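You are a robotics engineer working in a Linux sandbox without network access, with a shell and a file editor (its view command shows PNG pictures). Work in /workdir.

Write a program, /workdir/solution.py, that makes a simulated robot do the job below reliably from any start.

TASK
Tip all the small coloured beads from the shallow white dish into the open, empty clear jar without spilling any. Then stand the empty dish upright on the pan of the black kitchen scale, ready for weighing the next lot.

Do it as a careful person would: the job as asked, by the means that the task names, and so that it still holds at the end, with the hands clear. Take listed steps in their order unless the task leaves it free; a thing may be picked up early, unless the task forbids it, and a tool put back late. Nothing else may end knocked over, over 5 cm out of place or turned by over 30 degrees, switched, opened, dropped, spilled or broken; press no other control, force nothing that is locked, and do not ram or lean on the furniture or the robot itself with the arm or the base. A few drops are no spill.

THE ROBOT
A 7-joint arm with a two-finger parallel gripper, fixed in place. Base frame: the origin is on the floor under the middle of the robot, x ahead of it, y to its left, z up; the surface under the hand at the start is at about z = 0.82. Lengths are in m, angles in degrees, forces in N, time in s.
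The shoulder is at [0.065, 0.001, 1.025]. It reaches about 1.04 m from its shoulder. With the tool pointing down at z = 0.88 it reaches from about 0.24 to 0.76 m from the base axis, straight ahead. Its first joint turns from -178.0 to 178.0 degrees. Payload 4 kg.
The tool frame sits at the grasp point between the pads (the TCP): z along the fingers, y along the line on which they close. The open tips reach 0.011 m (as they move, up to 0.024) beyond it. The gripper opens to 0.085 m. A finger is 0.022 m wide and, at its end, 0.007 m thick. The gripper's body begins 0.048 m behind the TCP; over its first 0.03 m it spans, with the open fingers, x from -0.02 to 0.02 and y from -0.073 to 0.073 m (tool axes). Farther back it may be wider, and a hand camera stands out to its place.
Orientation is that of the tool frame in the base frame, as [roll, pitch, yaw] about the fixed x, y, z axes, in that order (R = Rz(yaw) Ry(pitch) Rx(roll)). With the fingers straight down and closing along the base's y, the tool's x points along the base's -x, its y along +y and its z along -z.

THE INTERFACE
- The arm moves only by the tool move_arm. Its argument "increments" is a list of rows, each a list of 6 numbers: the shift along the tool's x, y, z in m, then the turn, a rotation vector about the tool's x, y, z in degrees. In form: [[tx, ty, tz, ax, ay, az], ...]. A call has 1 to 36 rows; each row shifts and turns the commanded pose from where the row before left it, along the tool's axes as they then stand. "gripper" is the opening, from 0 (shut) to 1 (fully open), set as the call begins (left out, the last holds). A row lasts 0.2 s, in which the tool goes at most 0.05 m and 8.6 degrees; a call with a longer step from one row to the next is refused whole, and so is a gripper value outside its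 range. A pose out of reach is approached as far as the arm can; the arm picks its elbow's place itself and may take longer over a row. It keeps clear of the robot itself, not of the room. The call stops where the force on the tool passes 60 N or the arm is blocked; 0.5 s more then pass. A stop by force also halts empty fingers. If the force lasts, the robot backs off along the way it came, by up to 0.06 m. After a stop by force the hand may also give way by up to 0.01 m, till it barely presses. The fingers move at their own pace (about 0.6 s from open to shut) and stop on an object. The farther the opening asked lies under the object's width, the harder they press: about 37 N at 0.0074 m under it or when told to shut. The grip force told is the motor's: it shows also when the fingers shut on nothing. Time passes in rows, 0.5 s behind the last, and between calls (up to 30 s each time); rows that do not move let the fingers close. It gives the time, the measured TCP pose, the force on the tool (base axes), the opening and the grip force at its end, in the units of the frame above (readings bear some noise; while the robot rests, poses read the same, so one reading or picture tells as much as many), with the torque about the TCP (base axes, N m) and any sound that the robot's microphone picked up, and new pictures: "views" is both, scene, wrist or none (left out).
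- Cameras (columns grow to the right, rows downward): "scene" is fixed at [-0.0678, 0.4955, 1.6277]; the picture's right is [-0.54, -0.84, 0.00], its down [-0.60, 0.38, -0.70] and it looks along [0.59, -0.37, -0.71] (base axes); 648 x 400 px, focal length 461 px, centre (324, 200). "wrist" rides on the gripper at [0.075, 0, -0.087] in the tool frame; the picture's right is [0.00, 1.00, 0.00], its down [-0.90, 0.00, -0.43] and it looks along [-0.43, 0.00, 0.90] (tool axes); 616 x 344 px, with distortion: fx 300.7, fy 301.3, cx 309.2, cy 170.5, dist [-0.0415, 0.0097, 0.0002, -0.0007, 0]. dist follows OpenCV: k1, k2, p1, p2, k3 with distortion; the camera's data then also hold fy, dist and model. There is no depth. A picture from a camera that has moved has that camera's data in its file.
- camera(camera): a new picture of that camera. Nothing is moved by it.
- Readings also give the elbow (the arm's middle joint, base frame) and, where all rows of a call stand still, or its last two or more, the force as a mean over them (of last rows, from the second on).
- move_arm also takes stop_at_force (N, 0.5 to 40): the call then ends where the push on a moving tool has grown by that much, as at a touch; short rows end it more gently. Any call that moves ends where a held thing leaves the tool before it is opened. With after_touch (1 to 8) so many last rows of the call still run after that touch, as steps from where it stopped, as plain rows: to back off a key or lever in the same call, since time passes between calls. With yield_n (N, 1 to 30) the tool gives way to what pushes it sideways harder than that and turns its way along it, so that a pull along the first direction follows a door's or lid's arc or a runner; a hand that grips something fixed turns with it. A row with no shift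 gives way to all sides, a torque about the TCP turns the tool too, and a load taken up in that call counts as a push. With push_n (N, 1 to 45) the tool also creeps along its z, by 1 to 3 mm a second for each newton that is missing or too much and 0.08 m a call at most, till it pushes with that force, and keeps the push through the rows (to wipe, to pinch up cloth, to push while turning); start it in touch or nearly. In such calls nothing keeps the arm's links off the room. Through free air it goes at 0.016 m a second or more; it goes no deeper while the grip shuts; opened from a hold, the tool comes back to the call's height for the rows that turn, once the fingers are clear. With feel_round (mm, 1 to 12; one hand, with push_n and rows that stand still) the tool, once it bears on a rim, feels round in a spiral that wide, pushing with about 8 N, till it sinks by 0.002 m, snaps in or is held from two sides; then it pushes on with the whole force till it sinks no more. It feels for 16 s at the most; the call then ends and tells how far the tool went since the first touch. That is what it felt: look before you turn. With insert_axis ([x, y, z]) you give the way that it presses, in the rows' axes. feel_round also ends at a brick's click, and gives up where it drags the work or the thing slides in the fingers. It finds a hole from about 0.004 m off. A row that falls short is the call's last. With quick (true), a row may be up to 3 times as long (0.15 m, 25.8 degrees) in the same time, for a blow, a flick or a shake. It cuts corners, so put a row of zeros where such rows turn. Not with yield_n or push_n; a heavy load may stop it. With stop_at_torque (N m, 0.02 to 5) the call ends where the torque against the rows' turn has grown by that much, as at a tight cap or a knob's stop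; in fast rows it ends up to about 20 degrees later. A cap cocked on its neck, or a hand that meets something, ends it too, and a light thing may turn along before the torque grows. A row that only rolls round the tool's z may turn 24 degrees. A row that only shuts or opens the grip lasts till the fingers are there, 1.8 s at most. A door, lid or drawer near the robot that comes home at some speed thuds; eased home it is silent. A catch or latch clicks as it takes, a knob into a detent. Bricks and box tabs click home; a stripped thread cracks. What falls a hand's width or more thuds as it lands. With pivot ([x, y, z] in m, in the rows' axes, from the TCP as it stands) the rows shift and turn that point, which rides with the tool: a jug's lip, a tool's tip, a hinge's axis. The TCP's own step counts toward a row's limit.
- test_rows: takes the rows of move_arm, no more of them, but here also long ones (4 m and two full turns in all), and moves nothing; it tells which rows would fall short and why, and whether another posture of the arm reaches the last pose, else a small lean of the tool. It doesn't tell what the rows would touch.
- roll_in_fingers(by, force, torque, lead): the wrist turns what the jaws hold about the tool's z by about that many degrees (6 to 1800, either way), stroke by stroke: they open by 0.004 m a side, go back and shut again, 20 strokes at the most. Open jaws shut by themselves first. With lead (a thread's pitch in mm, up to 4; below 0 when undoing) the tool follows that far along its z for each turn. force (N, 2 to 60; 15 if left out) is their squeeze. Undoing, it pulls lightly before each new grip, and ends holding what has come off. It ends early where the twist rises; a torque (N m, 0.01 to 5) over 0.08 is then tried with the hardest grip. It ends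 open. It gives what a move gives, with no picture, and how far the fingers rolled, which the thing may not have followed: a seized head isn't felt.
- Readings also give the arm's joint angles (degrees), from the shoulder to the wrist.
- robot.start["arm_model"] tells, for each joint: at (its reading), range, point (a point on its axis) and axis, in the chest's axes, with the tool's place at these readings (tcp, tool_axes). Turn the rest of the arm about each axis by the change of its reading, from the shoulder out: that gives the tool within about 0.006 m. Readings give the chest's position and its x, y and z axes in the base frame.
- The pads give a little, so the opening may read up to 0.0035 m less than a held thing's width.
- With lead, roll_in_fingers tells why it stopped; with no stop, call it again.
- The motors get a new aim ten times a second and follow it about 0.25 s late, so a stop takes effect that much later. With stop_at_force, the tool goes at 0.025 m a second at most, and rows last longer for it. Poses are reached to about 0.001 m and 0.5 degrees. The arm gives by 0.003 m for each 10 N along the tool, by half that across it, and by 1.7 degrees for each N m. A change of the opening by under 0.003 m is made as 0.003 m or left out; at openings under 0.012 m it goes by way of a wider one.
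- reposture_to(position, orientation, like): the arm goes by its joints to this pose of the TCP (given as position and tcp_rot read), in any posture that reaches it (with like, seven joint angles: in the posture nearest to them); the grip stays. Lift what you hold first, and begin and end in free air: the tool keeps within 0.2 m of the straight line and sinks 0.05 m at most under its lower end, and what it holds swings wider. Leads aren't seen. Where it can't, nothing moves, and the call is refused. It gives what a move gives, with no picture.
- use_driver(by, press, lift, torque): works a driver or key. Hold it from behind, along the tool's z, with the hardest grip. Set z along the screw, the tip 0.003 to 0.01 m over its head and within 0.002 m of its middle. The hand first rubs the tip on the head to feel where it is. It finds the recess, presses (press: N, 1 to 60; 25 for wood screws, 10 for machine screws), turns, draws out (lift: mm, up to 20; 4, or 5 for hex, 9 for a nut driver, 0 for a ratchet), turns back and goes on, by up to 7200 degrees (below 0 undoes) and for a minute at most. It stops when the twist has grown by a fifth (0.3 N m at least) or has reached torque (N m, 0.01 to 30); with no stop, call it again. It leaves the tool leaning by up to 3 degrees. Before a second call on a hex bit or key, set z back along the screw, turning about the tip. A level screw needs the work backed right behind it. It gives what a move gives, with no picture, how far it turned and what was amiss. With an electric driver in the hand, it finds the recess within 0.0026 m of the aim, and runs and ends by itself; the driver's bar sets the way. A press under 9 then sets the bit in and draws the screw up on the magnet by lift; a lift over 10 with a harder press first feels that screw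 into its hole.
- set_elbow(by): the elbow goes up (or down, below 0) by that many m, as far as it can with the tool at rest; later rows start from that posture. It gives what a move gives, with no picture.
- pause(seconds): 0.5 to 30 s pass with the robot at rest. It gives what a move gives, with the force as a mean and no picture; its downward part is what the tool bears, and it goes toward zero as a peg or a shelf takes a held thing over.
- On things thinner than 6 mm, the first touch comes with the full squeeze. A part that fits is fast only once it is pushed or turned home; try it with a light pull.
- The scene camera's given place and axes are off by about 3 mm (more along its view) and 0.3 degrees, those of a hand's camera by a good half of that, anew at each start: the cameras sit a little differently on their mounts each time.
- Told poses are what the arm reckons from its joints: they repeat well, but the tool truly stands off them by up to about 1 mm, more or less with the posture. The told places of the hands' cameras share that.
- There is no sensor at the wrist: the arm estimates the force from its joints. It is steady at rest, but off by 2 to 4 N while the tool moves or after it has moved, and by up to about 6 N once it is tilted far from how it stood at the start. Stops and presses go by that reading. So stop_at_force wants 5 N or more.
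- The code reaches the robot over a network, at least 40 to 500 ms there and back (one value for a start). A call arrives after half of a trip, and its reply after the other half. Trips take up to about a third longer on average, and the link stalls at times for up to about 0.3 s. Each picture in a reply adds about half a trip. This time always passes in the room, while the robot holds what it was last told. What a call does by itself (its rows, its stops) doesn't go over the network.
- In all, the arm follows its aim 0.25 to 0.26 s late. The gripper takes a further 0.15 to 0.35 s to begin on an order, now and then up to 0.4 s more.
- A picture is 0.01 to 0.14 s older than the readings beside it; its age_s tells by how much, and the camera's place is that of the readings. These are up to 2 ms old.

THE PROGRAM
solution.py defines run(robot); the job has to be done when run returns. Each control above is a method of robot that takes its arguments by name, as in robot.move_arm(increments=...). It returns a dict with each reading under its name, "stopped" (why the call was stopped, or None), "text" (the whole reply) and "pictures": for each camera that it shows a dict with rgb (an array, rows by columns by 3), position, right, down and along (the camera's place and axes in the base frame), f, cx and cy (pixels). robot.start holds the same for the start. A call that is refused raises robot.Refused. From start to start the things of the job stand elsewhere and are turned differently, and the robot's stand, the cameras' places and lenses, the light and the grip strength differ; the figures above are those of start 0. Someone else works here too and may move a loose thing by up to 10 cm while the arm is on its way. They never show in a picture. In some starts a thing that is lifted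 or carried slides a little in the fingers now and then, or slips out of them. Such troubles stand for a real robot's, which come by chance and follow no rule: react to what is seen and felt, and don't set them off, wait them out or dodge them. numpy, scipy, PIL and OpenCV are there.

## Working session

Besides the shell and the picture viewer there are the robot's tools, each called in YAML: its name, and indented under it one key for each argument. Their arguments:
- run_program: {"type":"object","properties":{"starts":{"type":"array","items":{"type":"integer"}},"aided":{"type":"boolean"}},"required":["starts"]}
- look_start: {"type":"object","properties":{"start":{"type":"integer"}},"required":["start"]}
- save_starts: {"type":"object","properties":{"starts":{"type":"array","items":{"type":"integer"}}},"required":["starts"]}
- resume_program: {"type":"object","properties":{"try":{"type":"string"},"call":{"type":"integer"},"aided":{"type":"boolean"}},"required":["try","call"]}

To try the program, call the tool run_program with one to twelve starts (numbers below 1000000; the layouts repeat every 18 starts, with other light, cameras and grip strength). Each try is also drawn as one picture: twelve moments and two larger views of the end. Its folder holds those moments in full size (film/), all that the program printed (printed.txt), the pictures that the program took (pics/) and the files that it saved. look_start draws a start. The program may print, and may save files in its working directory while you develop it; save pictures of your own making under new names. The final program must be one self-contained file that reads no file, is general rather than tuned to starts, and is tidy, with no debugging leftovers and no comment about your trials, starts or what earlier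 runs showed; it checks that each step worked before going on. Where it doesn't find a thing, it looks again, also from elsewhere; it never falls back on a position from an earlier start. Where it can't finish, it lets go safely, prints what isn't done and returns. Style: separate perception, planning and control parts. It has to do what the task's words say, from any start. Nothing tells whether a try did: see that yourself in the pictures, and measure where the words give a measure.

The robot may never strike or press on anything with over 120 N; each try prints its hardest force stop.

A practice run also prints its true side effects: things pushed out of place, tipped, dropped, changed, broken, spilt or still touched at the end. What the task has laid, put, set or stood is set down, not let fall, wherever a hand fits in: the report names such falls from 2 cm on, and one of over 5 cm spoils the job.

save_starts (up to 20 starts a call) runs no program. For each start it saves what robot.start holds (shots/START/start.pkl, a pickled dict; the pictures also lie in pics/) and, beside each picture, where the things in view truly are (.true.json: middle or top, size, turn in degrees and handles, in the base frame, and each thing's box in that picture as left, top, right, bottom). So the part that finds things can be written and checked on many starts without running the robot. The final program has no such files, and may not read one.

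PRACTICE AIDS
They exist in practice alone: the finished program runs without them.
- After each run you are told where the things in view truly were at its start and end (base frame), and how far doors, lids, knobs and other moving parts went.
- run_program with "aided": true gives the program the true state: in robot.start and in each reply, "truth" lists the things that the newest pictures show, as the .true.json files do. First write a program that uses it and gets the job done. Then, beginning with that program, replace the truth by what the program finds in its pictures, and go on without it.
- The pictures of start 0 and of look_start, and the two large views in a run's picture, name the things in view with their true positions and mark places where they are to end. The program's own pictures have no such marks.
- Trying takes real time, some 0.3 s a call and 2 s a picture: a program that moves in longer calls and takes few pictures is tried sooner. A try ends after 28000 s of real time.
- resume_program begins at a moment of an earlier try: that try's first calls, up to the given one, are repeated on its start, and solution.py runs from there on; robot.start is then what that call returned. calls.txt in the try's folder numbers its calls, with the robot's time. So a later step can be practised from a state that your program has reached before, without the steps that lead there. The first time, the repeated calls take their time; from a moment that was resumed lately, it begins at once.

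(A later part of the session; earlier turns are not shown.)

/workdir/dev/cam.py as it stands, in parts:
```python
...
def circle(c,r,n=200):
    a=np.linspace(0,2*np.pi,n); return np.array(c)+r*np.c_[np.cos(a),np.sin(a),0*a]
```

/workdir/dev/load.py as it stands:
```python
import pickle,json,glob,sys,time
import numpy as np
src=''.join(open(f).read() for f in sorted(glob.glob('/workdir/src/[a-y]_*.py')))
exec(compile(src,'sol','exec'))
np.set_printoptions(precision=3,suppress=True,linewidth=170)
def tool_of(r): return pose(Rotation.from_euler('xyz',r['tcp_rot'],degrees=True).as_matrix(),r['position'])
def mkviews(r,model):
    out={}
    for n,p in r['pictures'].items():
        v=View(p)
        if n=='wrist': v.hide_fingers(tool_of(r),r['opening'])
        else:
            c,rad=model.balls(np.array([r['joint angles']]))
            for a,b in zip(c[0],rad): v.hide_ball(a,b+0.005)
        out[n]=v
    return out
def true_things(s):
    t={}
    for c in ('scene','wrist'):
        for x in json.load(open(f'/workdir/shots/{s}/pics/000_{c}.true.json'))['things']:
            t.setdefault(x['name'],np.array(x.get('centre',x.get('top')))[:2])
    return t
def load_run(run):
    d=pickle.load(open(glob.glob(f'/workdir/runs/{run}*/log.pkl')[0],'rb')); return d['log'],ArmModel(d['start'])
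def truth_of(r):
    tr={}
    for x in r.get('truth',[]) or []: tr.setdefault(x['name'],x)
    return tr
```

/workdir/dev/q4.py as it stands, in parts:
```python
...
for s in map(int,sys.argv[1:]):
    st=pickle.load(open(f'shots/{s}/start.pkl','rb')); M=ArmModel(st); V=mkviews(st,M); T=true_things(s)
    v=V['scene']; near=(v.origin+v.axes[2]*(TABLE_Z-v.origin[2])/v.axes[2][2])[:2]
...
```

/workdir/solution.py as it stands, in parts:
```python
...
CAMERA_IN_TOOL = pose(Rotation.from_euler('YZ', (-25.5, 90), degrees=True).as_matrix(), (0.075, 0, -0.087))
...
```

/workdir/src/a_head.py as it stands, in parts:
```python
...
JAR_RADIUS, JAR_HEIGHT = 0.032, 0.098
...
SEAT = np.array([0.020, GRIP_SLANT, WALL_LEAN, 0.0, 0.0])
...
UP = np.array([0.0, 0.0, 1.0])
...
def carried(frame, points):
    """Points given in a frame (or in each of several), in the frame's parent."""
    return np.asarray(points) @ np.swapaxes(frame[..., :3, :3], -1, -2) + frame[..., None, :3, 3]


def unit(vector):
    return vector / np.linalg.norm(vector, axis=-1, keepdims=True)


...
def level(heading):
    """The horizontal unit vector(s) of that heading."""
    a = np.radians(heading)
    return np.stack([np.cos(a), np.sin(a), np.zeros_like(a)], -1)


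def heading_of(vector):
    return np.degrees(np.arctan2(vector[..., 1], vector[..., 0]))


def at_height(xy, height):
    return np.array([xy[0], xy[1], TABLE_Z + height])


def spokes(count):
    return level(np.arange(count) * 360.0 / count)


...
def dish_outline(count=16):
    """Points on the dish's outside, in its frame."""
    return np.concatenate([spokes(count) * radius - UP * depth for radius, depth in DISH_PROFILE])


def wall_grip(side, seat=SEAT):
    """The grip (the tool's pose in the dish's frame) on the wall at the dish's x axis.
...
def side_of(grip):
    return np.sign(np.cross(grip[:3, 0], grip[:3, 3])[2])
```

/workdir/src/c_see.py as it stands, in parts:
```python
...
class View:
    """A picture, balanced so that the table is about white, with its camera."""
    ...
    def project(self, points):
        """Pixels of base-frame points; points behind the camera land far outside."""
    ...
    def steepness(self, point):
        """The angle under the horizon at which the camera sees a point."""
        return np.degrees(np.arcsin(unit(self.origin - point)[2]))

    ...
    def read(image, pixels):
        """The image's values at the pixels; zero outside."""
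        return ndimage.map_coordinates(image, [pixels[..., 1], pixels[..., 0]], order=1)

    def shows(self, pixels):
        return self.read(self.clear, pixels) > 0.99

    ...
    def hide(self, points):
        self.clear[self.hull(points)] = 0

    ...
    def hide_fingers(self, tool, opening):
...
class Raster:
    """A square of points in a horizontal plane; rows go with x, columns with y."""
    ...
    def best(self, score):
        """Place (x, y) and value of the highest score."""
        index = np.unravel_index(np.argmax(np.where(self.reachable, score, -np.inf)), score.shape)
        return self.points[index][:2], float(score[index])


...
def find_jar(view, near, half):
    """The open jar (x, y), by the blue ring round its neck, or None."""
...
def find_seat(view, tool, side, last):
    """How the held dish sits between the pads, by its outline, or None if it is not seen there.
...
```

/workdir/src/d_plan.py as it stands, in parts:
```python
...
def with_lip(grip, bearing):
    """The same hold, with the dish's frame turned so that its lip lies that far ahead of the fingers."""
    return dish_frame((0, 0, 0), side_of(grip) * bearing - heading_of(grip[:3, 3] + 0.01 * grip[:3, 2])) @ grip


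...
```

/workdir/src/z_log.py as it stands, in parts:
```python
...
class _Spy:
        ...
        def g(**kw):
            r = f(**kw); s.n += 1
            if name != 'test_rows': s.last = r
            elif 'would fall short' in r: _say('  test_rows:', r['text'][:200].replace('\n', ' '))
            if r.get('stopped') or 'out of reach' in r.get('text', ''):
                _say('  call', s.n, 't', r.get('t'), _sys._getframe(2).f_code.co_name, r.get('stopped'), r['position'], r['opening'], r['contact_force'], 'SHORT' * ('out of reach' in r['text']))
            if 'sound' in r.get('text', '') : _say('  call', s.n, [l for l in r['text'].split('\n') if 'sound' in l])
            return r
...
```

View /workdir/m.png

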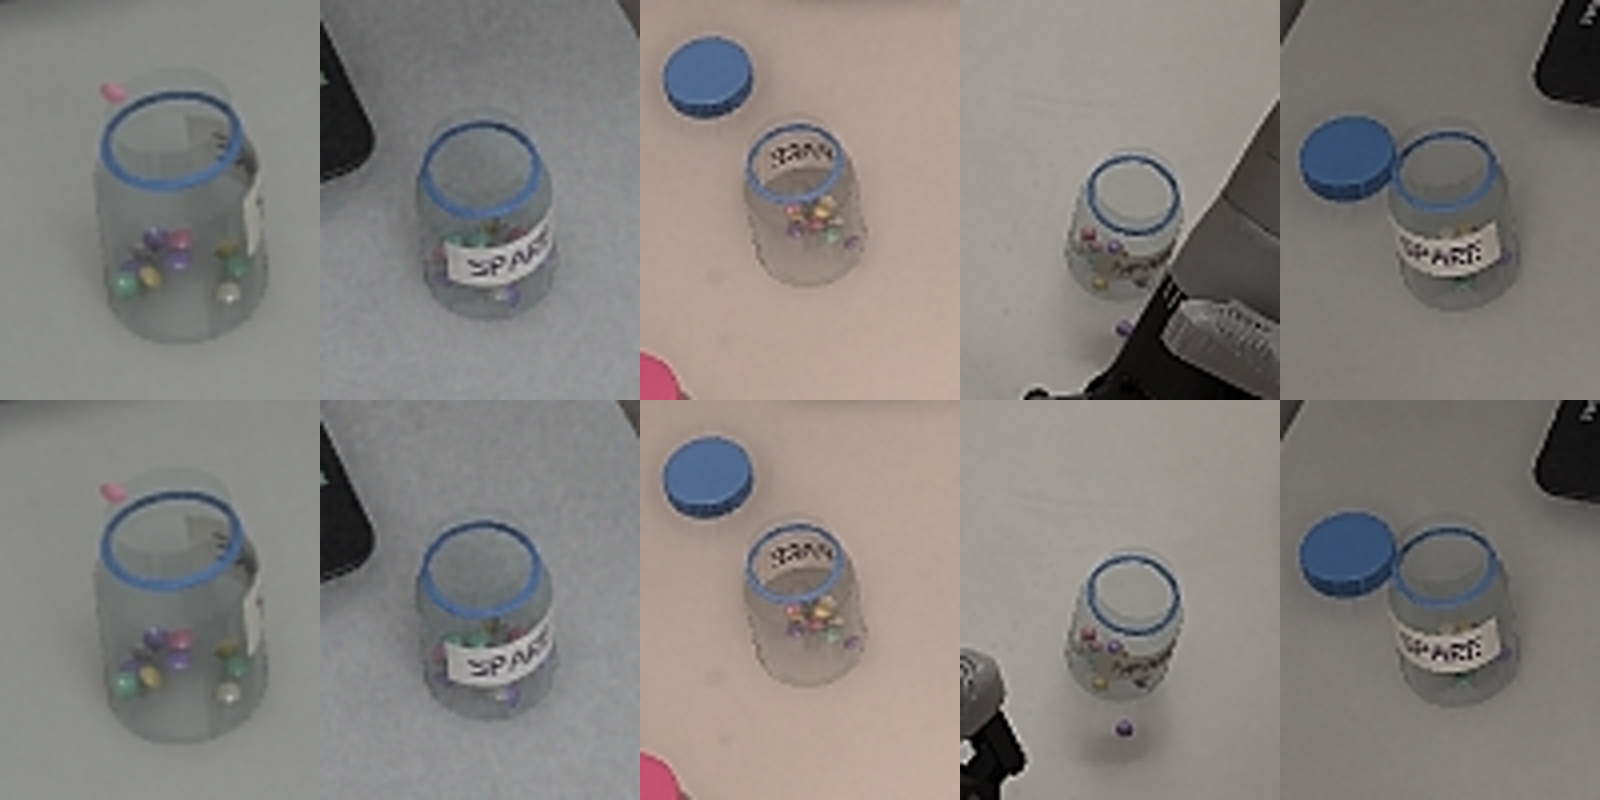

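```bash
cd /workdir && python -c "import mujoco" 2>&1; cat > dev/r9.py <<'EOF'
exec(open('/workdir/dev/load.py').read())
# true aim (dish relative to jar) and error of the estimate, lateral / forward / up
for run in sys.argv[1:]:
    L,M=load_run(run); seat=SEAT; o=[]; jar=None
    for i,e in enumerate(L):
        r=e['reply']; tr=truth_of(r)
        if e['grip'] is None: continue
        tool=tool_of(r); side=side_of(e['grip']); v=View(r['pictures']['wrist']); v.hide_fingers(tool,r['opening'])
        seat=find_seat(v,tool,side,seat); d=tool@np.linalg.inv(wall_grip(side,seat)); tilt=np.degrees(np.arccos(d[2,2]))
        v.hide(carried(d,1.03*dish_outline(32)))
        if 'bead jar' in tr: tj=np.array(tr['bead jar']['centre'])
        if tilt<58 or 'sorting dish' not in tr: continue
        p=find_jar(v,tj[:2],0.14)
        if p is not None and v.steepness(at_height(p,0.06))>25: jar=p
        h=heading_of(d[:3,2]); F=np.array([level(h+90),level(h),UP]); tc=np.array(tr['sorting dish']['centre'])
        ed=F@(d[:3,3]-0.0195*d[:3,2]-tc)*1000; ej=F@np.r_[jar-tj[:2],0]*1000
        o.append('   %d tilt %3.0f true lat %5.1f | dish err %s jar err %s rel %s'%(i,tilt,(F@(tc-tj))[0]*1000,ed.round(1),ej[:2].round(1),(ed-ej).round(1)))
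    print(run,'side',side); print('\n'.join(o[2:10]))
EOF
python dev/r9.py 008_start0 009_start{2,3,4,5,6,7}
```

```text
008_start0 side 1.0
   9 tilt  84 true lat  -2.6 | dish err [ 1.4 -0.5  1.4] jar err [ 0.6 -1.1] rel [0.8 0.6 1.4]
   10 tilt  92 true lat  -2.0 | dish err [1.8 0.2 1.4] jar err [ 0.4 -1.3] rel [1.4 1.5 1.4]
   11 tilt  98 true lat  -2.6 | dish err [1.7 0.6 1.3] jar err [ 0.4 -1.4] rel [1.2 2.  1.3]
   12 tilt 104 true lat  -2.0 | dish err [1.5 0.1 0.9] jar err [ 0.3 -1.4] rel [1.2 1.5 0.9]
   13 tilt 109 true lat  -1.5 | dish err [2.4 0.3 1.1] jar err [ 0.3 -1.1] rel [2.2 1.5 1.1]
   14 tilt 115 true lat  -1.4 | dish err [2.1 0.1 0.9] jar err [ 0.2 -1.5] rel [1.9 1.6 0.9]
   15 tilt 123 true lat  -0.2 | dish err [2.2 0.2 0.6] jar err [ 0.6 -1.5] rel [1.6 1.7 0.6]
   16 tilt 129 true lat   0.7 | dish err [ 1.9 -0.2  1. ] jar err [ 0.5 -1.5] rel [1.3 1.3 1. ]
009_start2 side 1.0
   9 tilt  81 true lat  -1.4 | dish err [-0.2  0.3 -0.9] jar err [-0.7  1.2] rel [ 0.6 -0.9 -0.9]
   10 tilt  89 true lat  -0.7 | dish err [-0.6  0.3 -0.5] jar err [-0.6  1.2] rel [-0.  -0.9 -0.5]
   11 tilt  95 true lat  -0.0 | dish err [-0.2  0.3 -0.1] jar err [-0.6  1. ] rel [ 0.4 -0.7 -0.1]
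   12 tilt 101 true lat   1.8 | dish err [-0.7 -0.1 -1.1] jar err [-0.5  1.3] rel [-0.2 -1.4 -1.1]
   13 tilt 108 true lat   1.3 | dish err [-1.1 -1.   0.1] jar err [-0.6  1.2] rel [-0.5 -2.2  0.1]
   14 tilt 115 true lat   8.1 | dish err [-0.5 -0.8 -0.7] jar err [-0.4  1.2] rel [-0.  -2.  -0.7]
   15 tilt 121 true lat   0.6 | dish err [-0.8 -1.  -0.8] jar err [-0.6  1.2] rel [-0.2 -2.2 -0.8]
   16 tilt 134 true lat   5.1 | dish err [-0.8 -0.5  0.9] jar err [-0.5  1.2] rel [-0.3 -1.7  0.9]
009_start3 side 1.0
   9 tilt  83 true lat  -1.8 | dish err [0.5 1.4 1.8] jar err [-0.6  0.5] rel [1.1 0.9 1.8]
   10 tilt  89 true lat  -1.3 | dish err [0.9 1.9 2.3] jar err [-0.7  0.5] rel [1.6 1.4 2.3]
   11 tilt  97 true lat  -1.2 | dish err [0.4 2.5 1.9] jar err [-0.8  0.8] rel [1.2 1.8 1.9]
   12 tilt 102 true lat  -1.7 | dish err [1.1 2.1 1.5] jar err [-0.4  0.9] rel [1.5 1.1 1.5]
   13 tilt 109 true lat  -1.5 | dish err [0.9 2.  0.6] jar err [-0.2  1.1] rel [1.1 0.9 0.6]
   14 tilt 116 true lat   0.0 | dish err [0.8 2.9 0.8] jar err [-0.2  1.2] rel [1.1 1.7 0.8]
   15 tilt 124 true lat  -0.6 | dish err [0.4 2.2 0.6] jar err [-0.2  1.2] rel [0.6 1.  0.6]
   16 tilt 131 true lat   1.7 | dish err [ 0.6  3.1 -0.8] jar err [-0.2  1.2] rel [ 0.8  1.8 -0.8]
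009_start4 side -1.0
   10 tilt  68 true lat  -7.9 | dish err [ 0.8 -4.4  0.4] jar err [ 0.5 -3.7] rel [ 0.3 -0.7  0.4]
009_start5 side 1.0
   9 tilt  84 true lat  -0.2 | dish err [0.7 0.7 1.8] jar err [0.2 0.4] rel [0.5 0.3 1.8]
   10 tilt  91 true lat   0.2 | dish err [0.9 1.4 2.2] jar err [0.6 0.5] rel [0.3 0.9 2.2]
   11 tilt  97 true lat   0.3 | dish err [1.  1.7 2.4] jar err [0.5 0.7] rel [0.4 1.  2.4]
   12 tilt 103 true lat  -0.0 | dish err [0.9 2.1 0.9] jar err [0.7 0.7] rel [0.3 1.5 0.9]
   13 tilt 109 true lat  -0.5 | dish err [1.5 2.3 1.6] jar err [0.8 1.2] rel [0.6 1.1 1.6]
   14 tilt 115 true lat   0.1 | dish err [1.1 2.4 0.4] jar err [0.6 1.2] rel [0.5 1.2 0.4]
   15 tilt 122 true lat  -0.5 | dish err [1.2 2.4 0.3] jar err [0.7 1.4] rel [0.5 1.  0.3]
   16 tilt 130 true lat   0.9 | dish err [1.4 2.  0.8] jar err [0.7 1.4] rel [0.7 0.6 0.8]
009_start6 side 1.0
   9 tilt  83 true lat  -0.1 | dish err [-0.9 -0.3  1.2] jar err [-1.3 -0.2] rel [ 0.4 -0.2  1.2]
   10 tilt  91 true lat  -0.4 | dish err [-1.2  0.5  1.3] jar err [-1.5 -0.5] rel [0.2 1.  1.3]
   11 tilt  97 true lat   0.1 | dish err [-1.   0.3  1.4] jar err [-1.2 -0.6] rel [0.2 0.9 1.4]
   12 tilt 103 true lat  -0.4 | dish err [-0.1  1.   1.1] jar err [-1.1 -0.4] rel [1.  1.4 1.1]
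   13 tilt 109 true lat   1.2 | dish err [-1.1  0.5  1.5] jar err [-1.1 -0.5] rel [-0.   1.   1.5]
   14 tilt 115 true lat   0.5 | dish err [-0.4  0.6  0.9] jar err [-1.6 -1.1] rel [1.2 1.6 0.9]
   15 tilt 122 true lat   0.5 | dish err [-1.3  1.   1.4] jar err [-1.9 -1.8] rel [0.6 2.8 1.4]
   16 tilt 129 true lat  -0.3 | dish err [-0.8  0.2  1. ] jar err [-1.9 -1.8] rel [1. 2. 1.]
009_start7 side 1.0
   9 tilt  82 true lat  -3.0 | dish err [-1.6 -2.3 -0.4] jar err [-0.  -3.2] rel [-1.5  0.9 -0.4]
   10 tilt  91 true lat  -2.2 | dish err [ 0.4 -1.3  0.7] jar err [-0.4 -3.6] rel [0.8 2.3 0.7]
   11 tilt  98 true lat  -2.9 | dish err [ 0.1 -0.9  0.8] jar err [-0.8 -3.7] rel [1.  2.8 0.8]
   12 tilt 107 true lat  -0.3 | dish err [-0.  -2.5  0.1] jar err [-0.8 -4.3] rel [0.8 1.8 0.1]
   13 tilt 115 true lat   3.8 | dish err [-1.1 -2.3  0.9] jar err [-2.2 -5.8] rel [1.1 3.5 0.9]
   14 tilt 114 true lat  -1.7 | dish err [-0.6 -2.5  1.2] jar err [-1.7 -5.4] rel [1.  2.9 1.2]
   15 tilt 121 true lat  -1.6 | dish err [-1.4 -2.7  1.2] jar err [-1.6 -5.4] rel [0.3 2.8 1.2]
   16 tilt 130 true lat  -1.7 | dish err [-1.1 -3.2  1.6] jar err [-1.6 -5.5] rel [0.5 2.3 1.6]
```

```bash
cd /workdir && cat > dev/zoom.py <<'EOF'
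exec(open('/workdir/dev/load.py').read())
# zoom on the lip: zoom.py cols run:obs,obs ...
ims=[]; cols=int(sys.argv[1])
for a in sys.argv[2:]:
    run,idx=a.split(':'); L,M=load_run(run)
    for i in map(int,idx.split(',')):
        e=L[i]; r=e['reply']; v=View(r['pictures']['wrist']); tool=tool_of(r); d=tool@np.linalg.inv(e['grip'])
        p=v.project(carried(d,[[0.055,0,-0.002]]))[0]; x0,y0=int(np.clip(p[0]-75,0,616-150)),int(np.clip(p[1]-70,0,344-140)); k=2.4
        c=r['pictures']['wrist']['rgb'][y0:y0+140,x0:x0+150,::-1].astype(np.float32); c=np.clip(c*150/np.percentile(c,50),0,255).astype(np.uint8)
        c=cv2.resize(c,None,fx=k,fy=k,interpolation=cv2.INTER_CUBIC); jar=L[min(i+1,len(L)-1)]['room']['jar']
        for q in v.project(at_height(jar,JAR_HEIGHT)+0.022*spokes(24)): cv2.circle(c,(int((q[0]-x0+.5)*k),int((q[1]-y0+.5)*k)),1,(0,0,255),-1)
        cv2.putText(c,'%s %d %.0f'%(run[-7:],i,np.degrees(np.arccos(d[2,2]))),(5,16),0,0.5,(0,255,255),1); ims.append(c)
while len(ims)%cols: ims.append(np.zeros_like(ims[0]))
cv2.imwrite('m.png',np.vstack([np.hstack(ims[i:i+cols]) for i in range(0,len(ims),cols)]))
EOF
python dev/zoom.py 5 009_start3:12,13,15,16,17 009_start7:9,10,12,13,14 009_start5:10,13,14,15,16
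```

```text
(no output)
```

View /workdir/m.png

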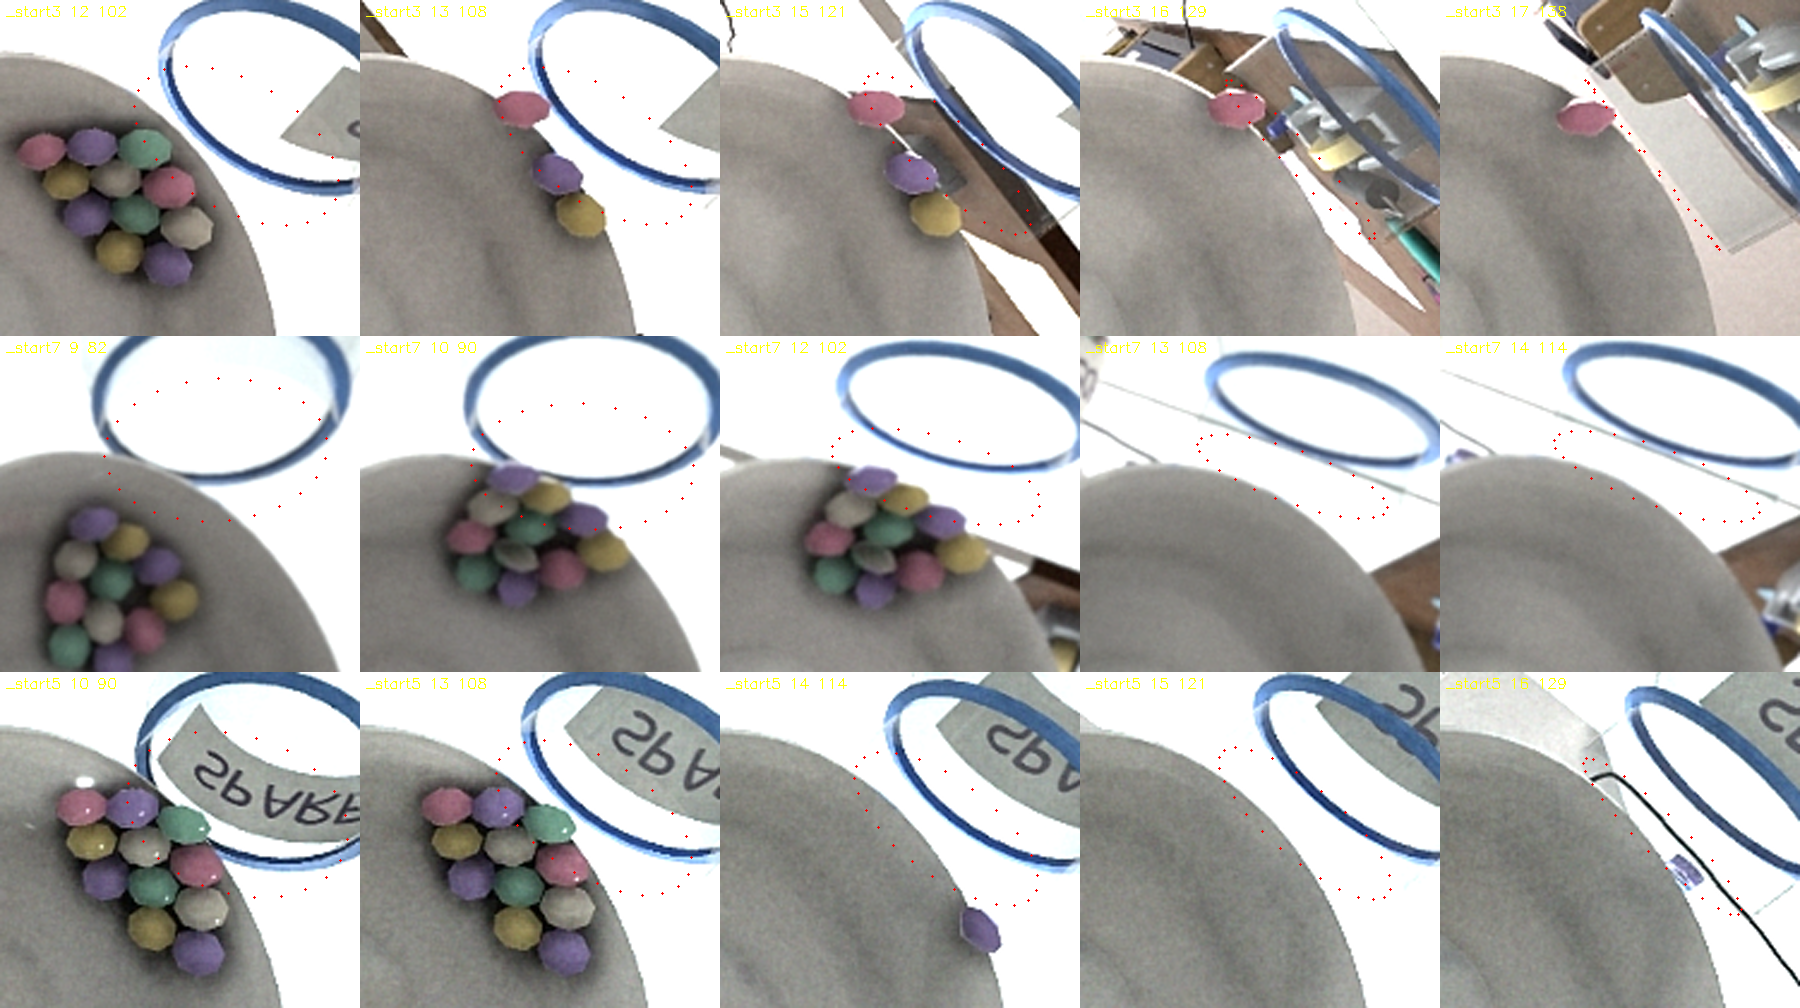

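```bash
cd /workdir && cat > dev/zoom2.py <<'EOF'
exec(open('/workdir/dev/load.py').read())
# dish seen along its axis (orthographic remap on the bead surface), lip to the top
PROF=np.array([[0,0.031],[0.02,0.031],[0.028,0.029],[0.040,0.023],[0.047,0.013],[0.052,0.0],[0.056,-0.01]])
arc=np.r_[0,np.cumsum(np.linalg.norm(np.diff(PROF,axis=0),axis=1))]
def flat(v,d,step=0.0006):
    t=np.arange(-0.072,0.072,step); X,Y=np.meshgrid(-t[:int(len(t)*0.72)],-t,indexing='ij'); s=np.hypot(X,Y)+1e-9
    r=np.interp(s,arc,PROF[:,0]); z=np.interp(s,arc,PROF[:,1]); P=np.stack([X/s*r,Y/s*r,-z],-1)
    px=v.project(carried(d,P.reshape(-1,3))).reshape(*X.shape,2).astype(np.float32)
    im=cv2.remap(v.rgb[...,::-1].astype(np.float32),px[...,0],px[...,1],cv2.INTER_LINEAR)
    im=np.clip(im/np.percentile(im,60)*170,0,255).astype(np.uint8).copy()
    im[(np.abs(s-arc[5])<step/2)]=(255,0,0)
    for yy in (-0.022,0.022): im[(np.abs(P[...,1]-yy)<step/2)&(X>0.02)]=(0,0,255)
    return im
if __name__=='__main__':
  ims=[]
  for run in sys.argv[2:]:
    L,M=load_run(run); seat=SEAT; row=[]; g=L[7]['grip']; b=heading_of(g[:3,3]+0.01*g[:3,2])*side_of(g)
    for i in map(int,sys.argv[1].split(',')):
        if i>=len(L): row.append(np.zeros_like(row[0])); continue
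        e=L[i]; r=e['reply']; tool=tool_of(r); side=side_of(g)
        v=View(r['pictures']['wrist']); v.hide_fingers(tool,r['opening'])
        if e['grip'] is None: d=tool_of(L[4]['reply'])@np.linalg.inv(with_lip(wall_grip(side),b)); d[2,3]-=0.012
        else: seat=find_seat(v,tool,side,seat); d=tool@np.linalg.inv(with_lip(wall_grip(side,seat),b))
        im=flat(v,d); cv2.putText(im,'%.0f'%np.degrees(np.arccos(d[2,2])),(2,14),0,0.5,(0,255,255),1); row.append(im)
    ims.append(np.hstack(row))
  cv2.imwrite('m.png',np.vstack(ims))
EOF
python dev/zoom2.py 1,6,7,8,9,11,12 008_start0 009_start{2,3,4,5,6,7}
```

```text
(no output)
```

View /workdir/m.png

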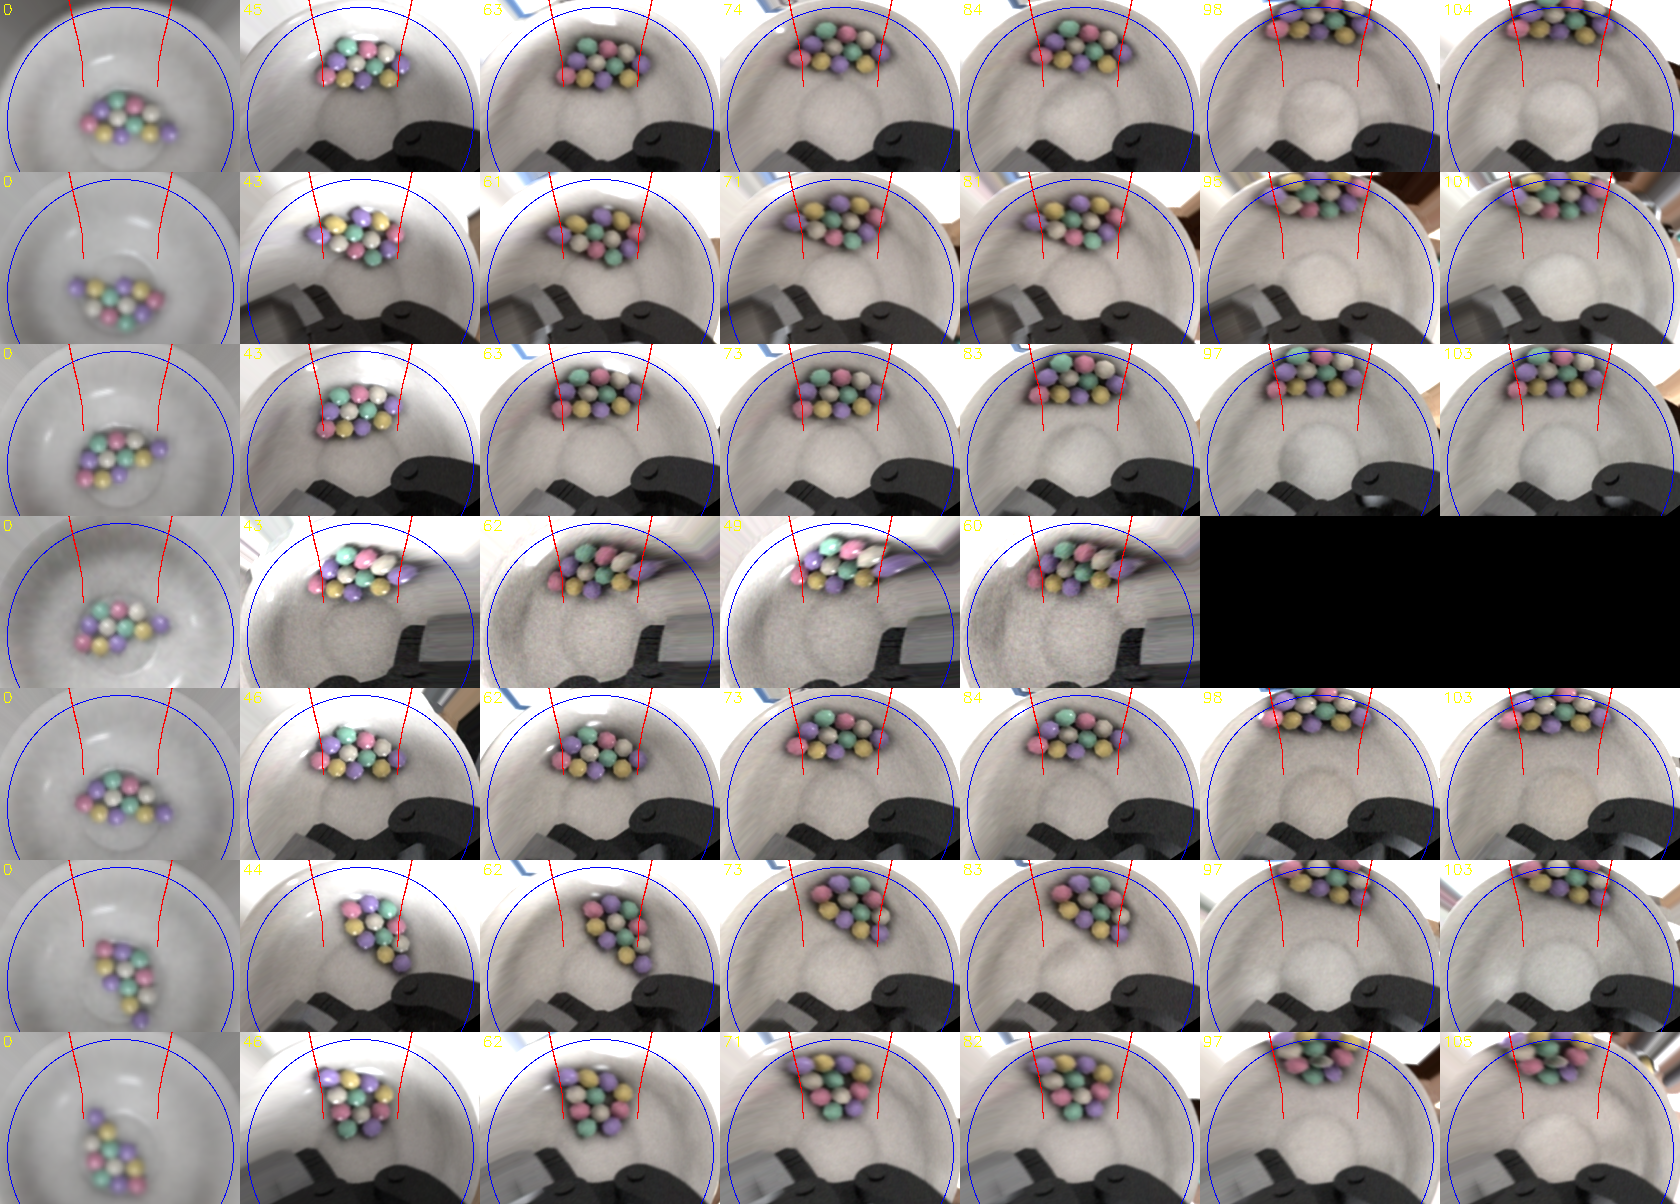

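save_starts:
  starts: [100,101,102,103,104,105,106,107,108,109,110,111,112,113,114,115,116,117]

```text
shots/100: start.pkl, pics/000_scene.true.json, pics/000_wrist.true.json
shots/101: start.pkl, pics/000_scene.true.json, pics/000_wrist.true.json
shots/102: start.pkl, pics/000_scene.true.json, pics/000_wrist.true.json
shots/103: start.pkl, pics/000_scene.true.json, pics/000_wrist.true.json
shots/104: start.pkl, pics/000_scene.true.json, pics/000_wrist.true.json
shots/105: start.pkl, pics/000_scene.true.json, pics/000_wrist.true.json
shots/106: start.pkl, pics/000_scene.true.json, pics/000_wrist.true.json
shots/107: start.pkl, pics/000_scene.true.json, pics/000_wrist.true.json
shots/108: start.pkl, pics/000_scene.true.json, pics/000_wrist.true.json
shots/109: start.pkl, pics/000_scene.true.json, pics/000_wrist.true.json
shots/110: start.pkl, pics/000_scene.true.json, pics/000_wrist.true.json
shots/111: start.pkl, pics/000_scene.true.json, pics/000_wrist.true.json
shots/112: start.pkl, pics/000_scene.true.json, pics/000_wrist.true.json
shots/113: start.pkl, pics/000_scene.true.json, pics/000_wrist.true.json
shots/114: start.pkl, pics/000_scene.true.json, pics/000_wrist.true.json
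shots/115: start.pkl, pics/000_scene.true.json, pics/000_wrist.true.json
shots/116: start.pkl, pics/000_scene.true.json, pics/000_wrist.true.json
shots/117: start.pkl, pics/000_scene.true.json, pics/000_wrist.true.json
```

```bash
cd /workdir && cat > dev/z3.py <<'EOF'
exec(open('/workdir/dev/load.py').read())
ims=[]
for s in map(int,sys.argv[1:]):
    st=pickle.load(open(f'shots/{s}/start.pkl','rb')); T=true_things(s); best=None
    for n,p in st['pictures'].items():
        v=View(p); ra=Raster(T['sorting dish'],0.05,0.0005,0.012); px=v.project(ra.points).astype(np.float32)
        ok=v.shows(px).mean()/np.linalg.norm(v.origin-at_height(T['sorting dish'],0))*v.focal[0]*(v.shows(px).mean()>0.8)
        if best is None or ok>best[0]: best=(ok,cv2.remap(v.rgb[...,::-1].astype(np.float32),px[...,0],px[...,1],cv2.INTER_CUBIC))
    im=np.clip(best[1]*210,0,255).astype(np.uint8).copy(); cv2.putText(im,str(s),(2,14),0,0.5,(0,0,255),1); ims.append(im)
cv2.imwrite('m.png',np.vstack([np.hstack(ims[i:i+9]) for i in range(0,len(ims),9)]))
EOF
python dev/z3.py $(seq 0 17) $(seq 108 117) $(seq 100 107)
```

```text
(no output)
```

View /workdir/m.png

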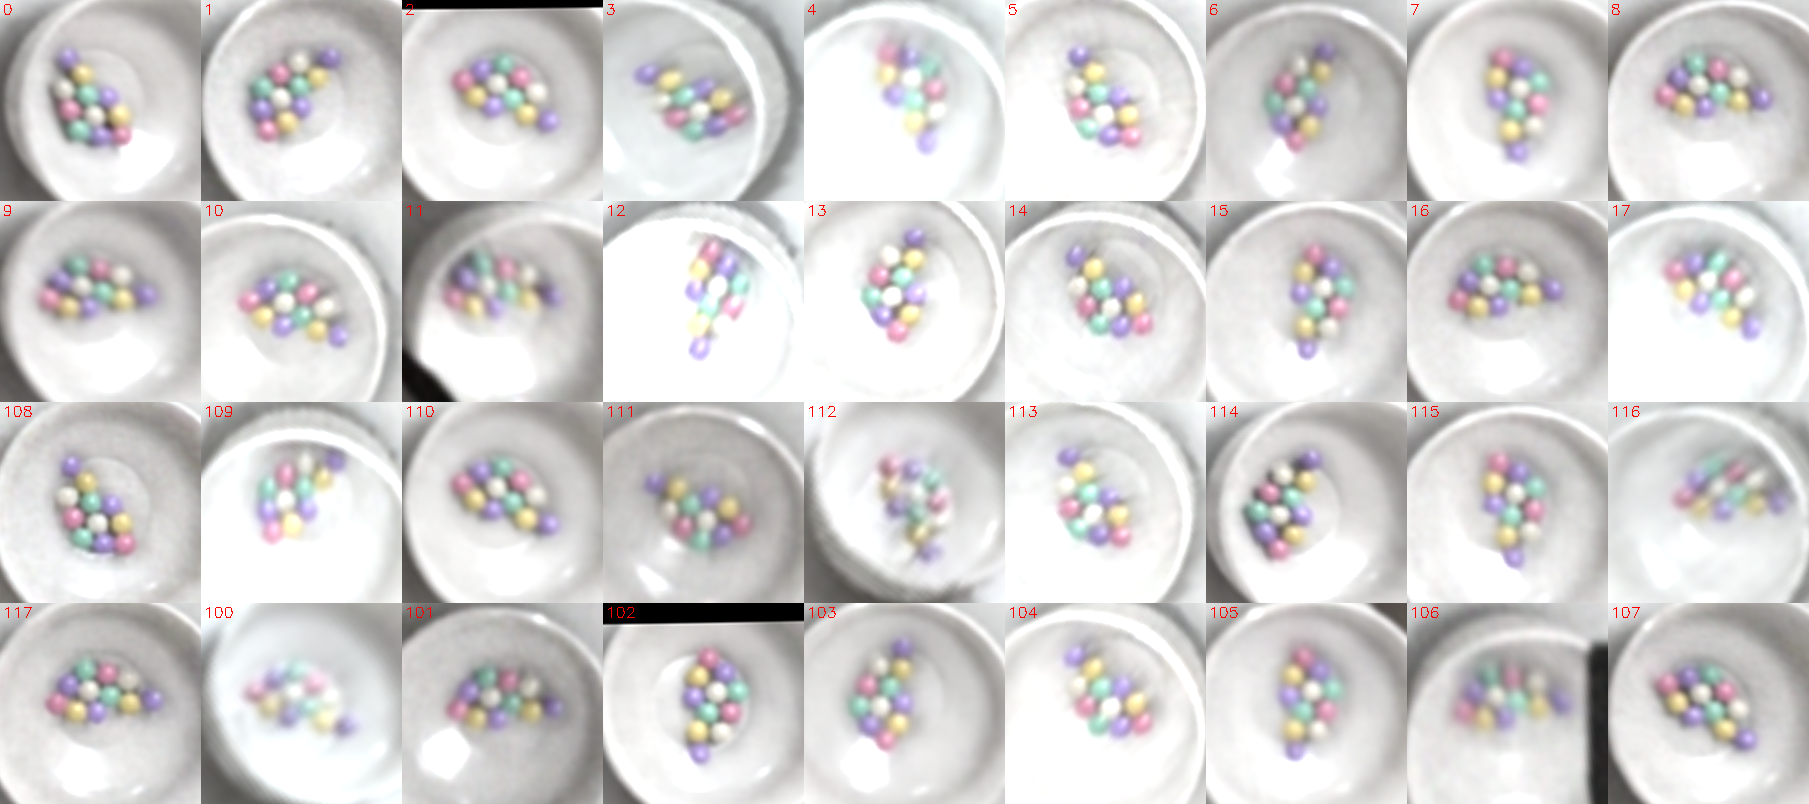

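```bash
cd /workdir && python - <<'EOF'
exec(open('/workdir/dev/load.py').read())
for b in (90,112.5,135,150,165):
    g=with_lip(wall_grip(1),b); c=(g@CAMERA_IN_TOOL)[:3,3]; lip=np.array([0.05,0,-0.005])
    print(b,c*1000,unit(lip-c),np.linalg.norm(lip-c),'tool z',g[:3,2])
EOF
cat dev/q1.py
```

```text
90 [ -5.24  100.857 111.939] [ 0.337 -0.615 -0.713] 0.16400715035536595 tool z [ 0.645 -0.276 -0.713]
112.5 [-43.437  91.174 111.939] [ 0.533 -0.52  -0.667] 0.17526575472538689 tool z [ 0.701 -0.008 -0.713]
135 [-75.022  67.611 111.939] [ 0.679 -0.367 -0.635] 0.18405577580773008 tool z [ 0.651  0.261 -0.713]
150 [-89.965  45.89  111.939] [ 0.744 -0.244 -0.622] 0.18807128413467883 tool z [ 0.561  0.421 -0.713]
165 [-98.777  21.042 111.939] [ 0.781 -0.111 -0.614] 0.19039956114699447 tool z [ 0.433  0.552 -0.713]
exec(open('/workdir/dev/load.py').read())
print(with_lip(wall_grip(1),135.)[:3],with_lip(wall_grip(-1),135.)[:3])
oo=Trial.options
def op(self,ch,c=0.):
    r=oo(self,ch,c)
    for o in r:
        k=int(np.argmin(np.abs(self.joints-o.joints).sum(1)+1e-6*self.travel)); o.txt='m%.0f c%.3f h%.3f tr%.0f n%d'%(self.margin[k],self.clearance[k],self.headroom[k],self.travel[k],len(r))
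    return r
Trial.options=op
for s in map(int,sys.argv[1:]):
    st=pickle.load(open(f'shots/{s}/start.pkl','rb')); M=ArmModel(st); V=mkviews(st,M); T=true_things(s)
    v=V['scene']; near=(v.origin+v.axes[2]*(TABLE_Z-v.origin[2])/v.axes[2][2])[:2]
    pk=find_shut_jar(v,near,0.6); b=find_bottle(V.values(),near,0.7)
    W=find_table_edges(V.values(),[T['bead jar'],T['sorting dish'],T['kitchen scale pan']]+[x for x in (pk,b) if x is not None])
    room=Room(T['sorting dish'],0,T['bead jar'],T['kitchen scale pan'],pk,b,W)
    q=np.array([heading_of(room.dish),0,0,90,0,62,0.]); tool=M.forward(q[None])[0][0]
    t0=time.time(); P=plan_pick(M,room,tool,q,True)
    if not P: print(s,'none');continue
    o=P[0]; g,h=o.choice; side=np.sign(np.cross(g[:3,0],g[:3,3])[2])
    p=plan_pour(M,room,o.route[-1],o.joints,g)[0]; g2,s2,h2=p.choice
    ws=waiting_stance(room.jar,h2); q=p.joints[None]
    for x in p.route[::-1][:22]: q=M.track(q,x)
    d=plan_set_down(M,room,q[0],ws,g2,room.pan,SCALE_HEIGHT)
    print(s,'side %d h %.0f'%(side,h),o.txt,np.round(o.joints).astype(int),'| b %.0f h %.0f'%(heading_of(g2[:3,3]),h2),p.txt,np.round(p.joints).astype(int),'|',d and d[0].txt,'%.1fs'%(time.time()-t0))
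```

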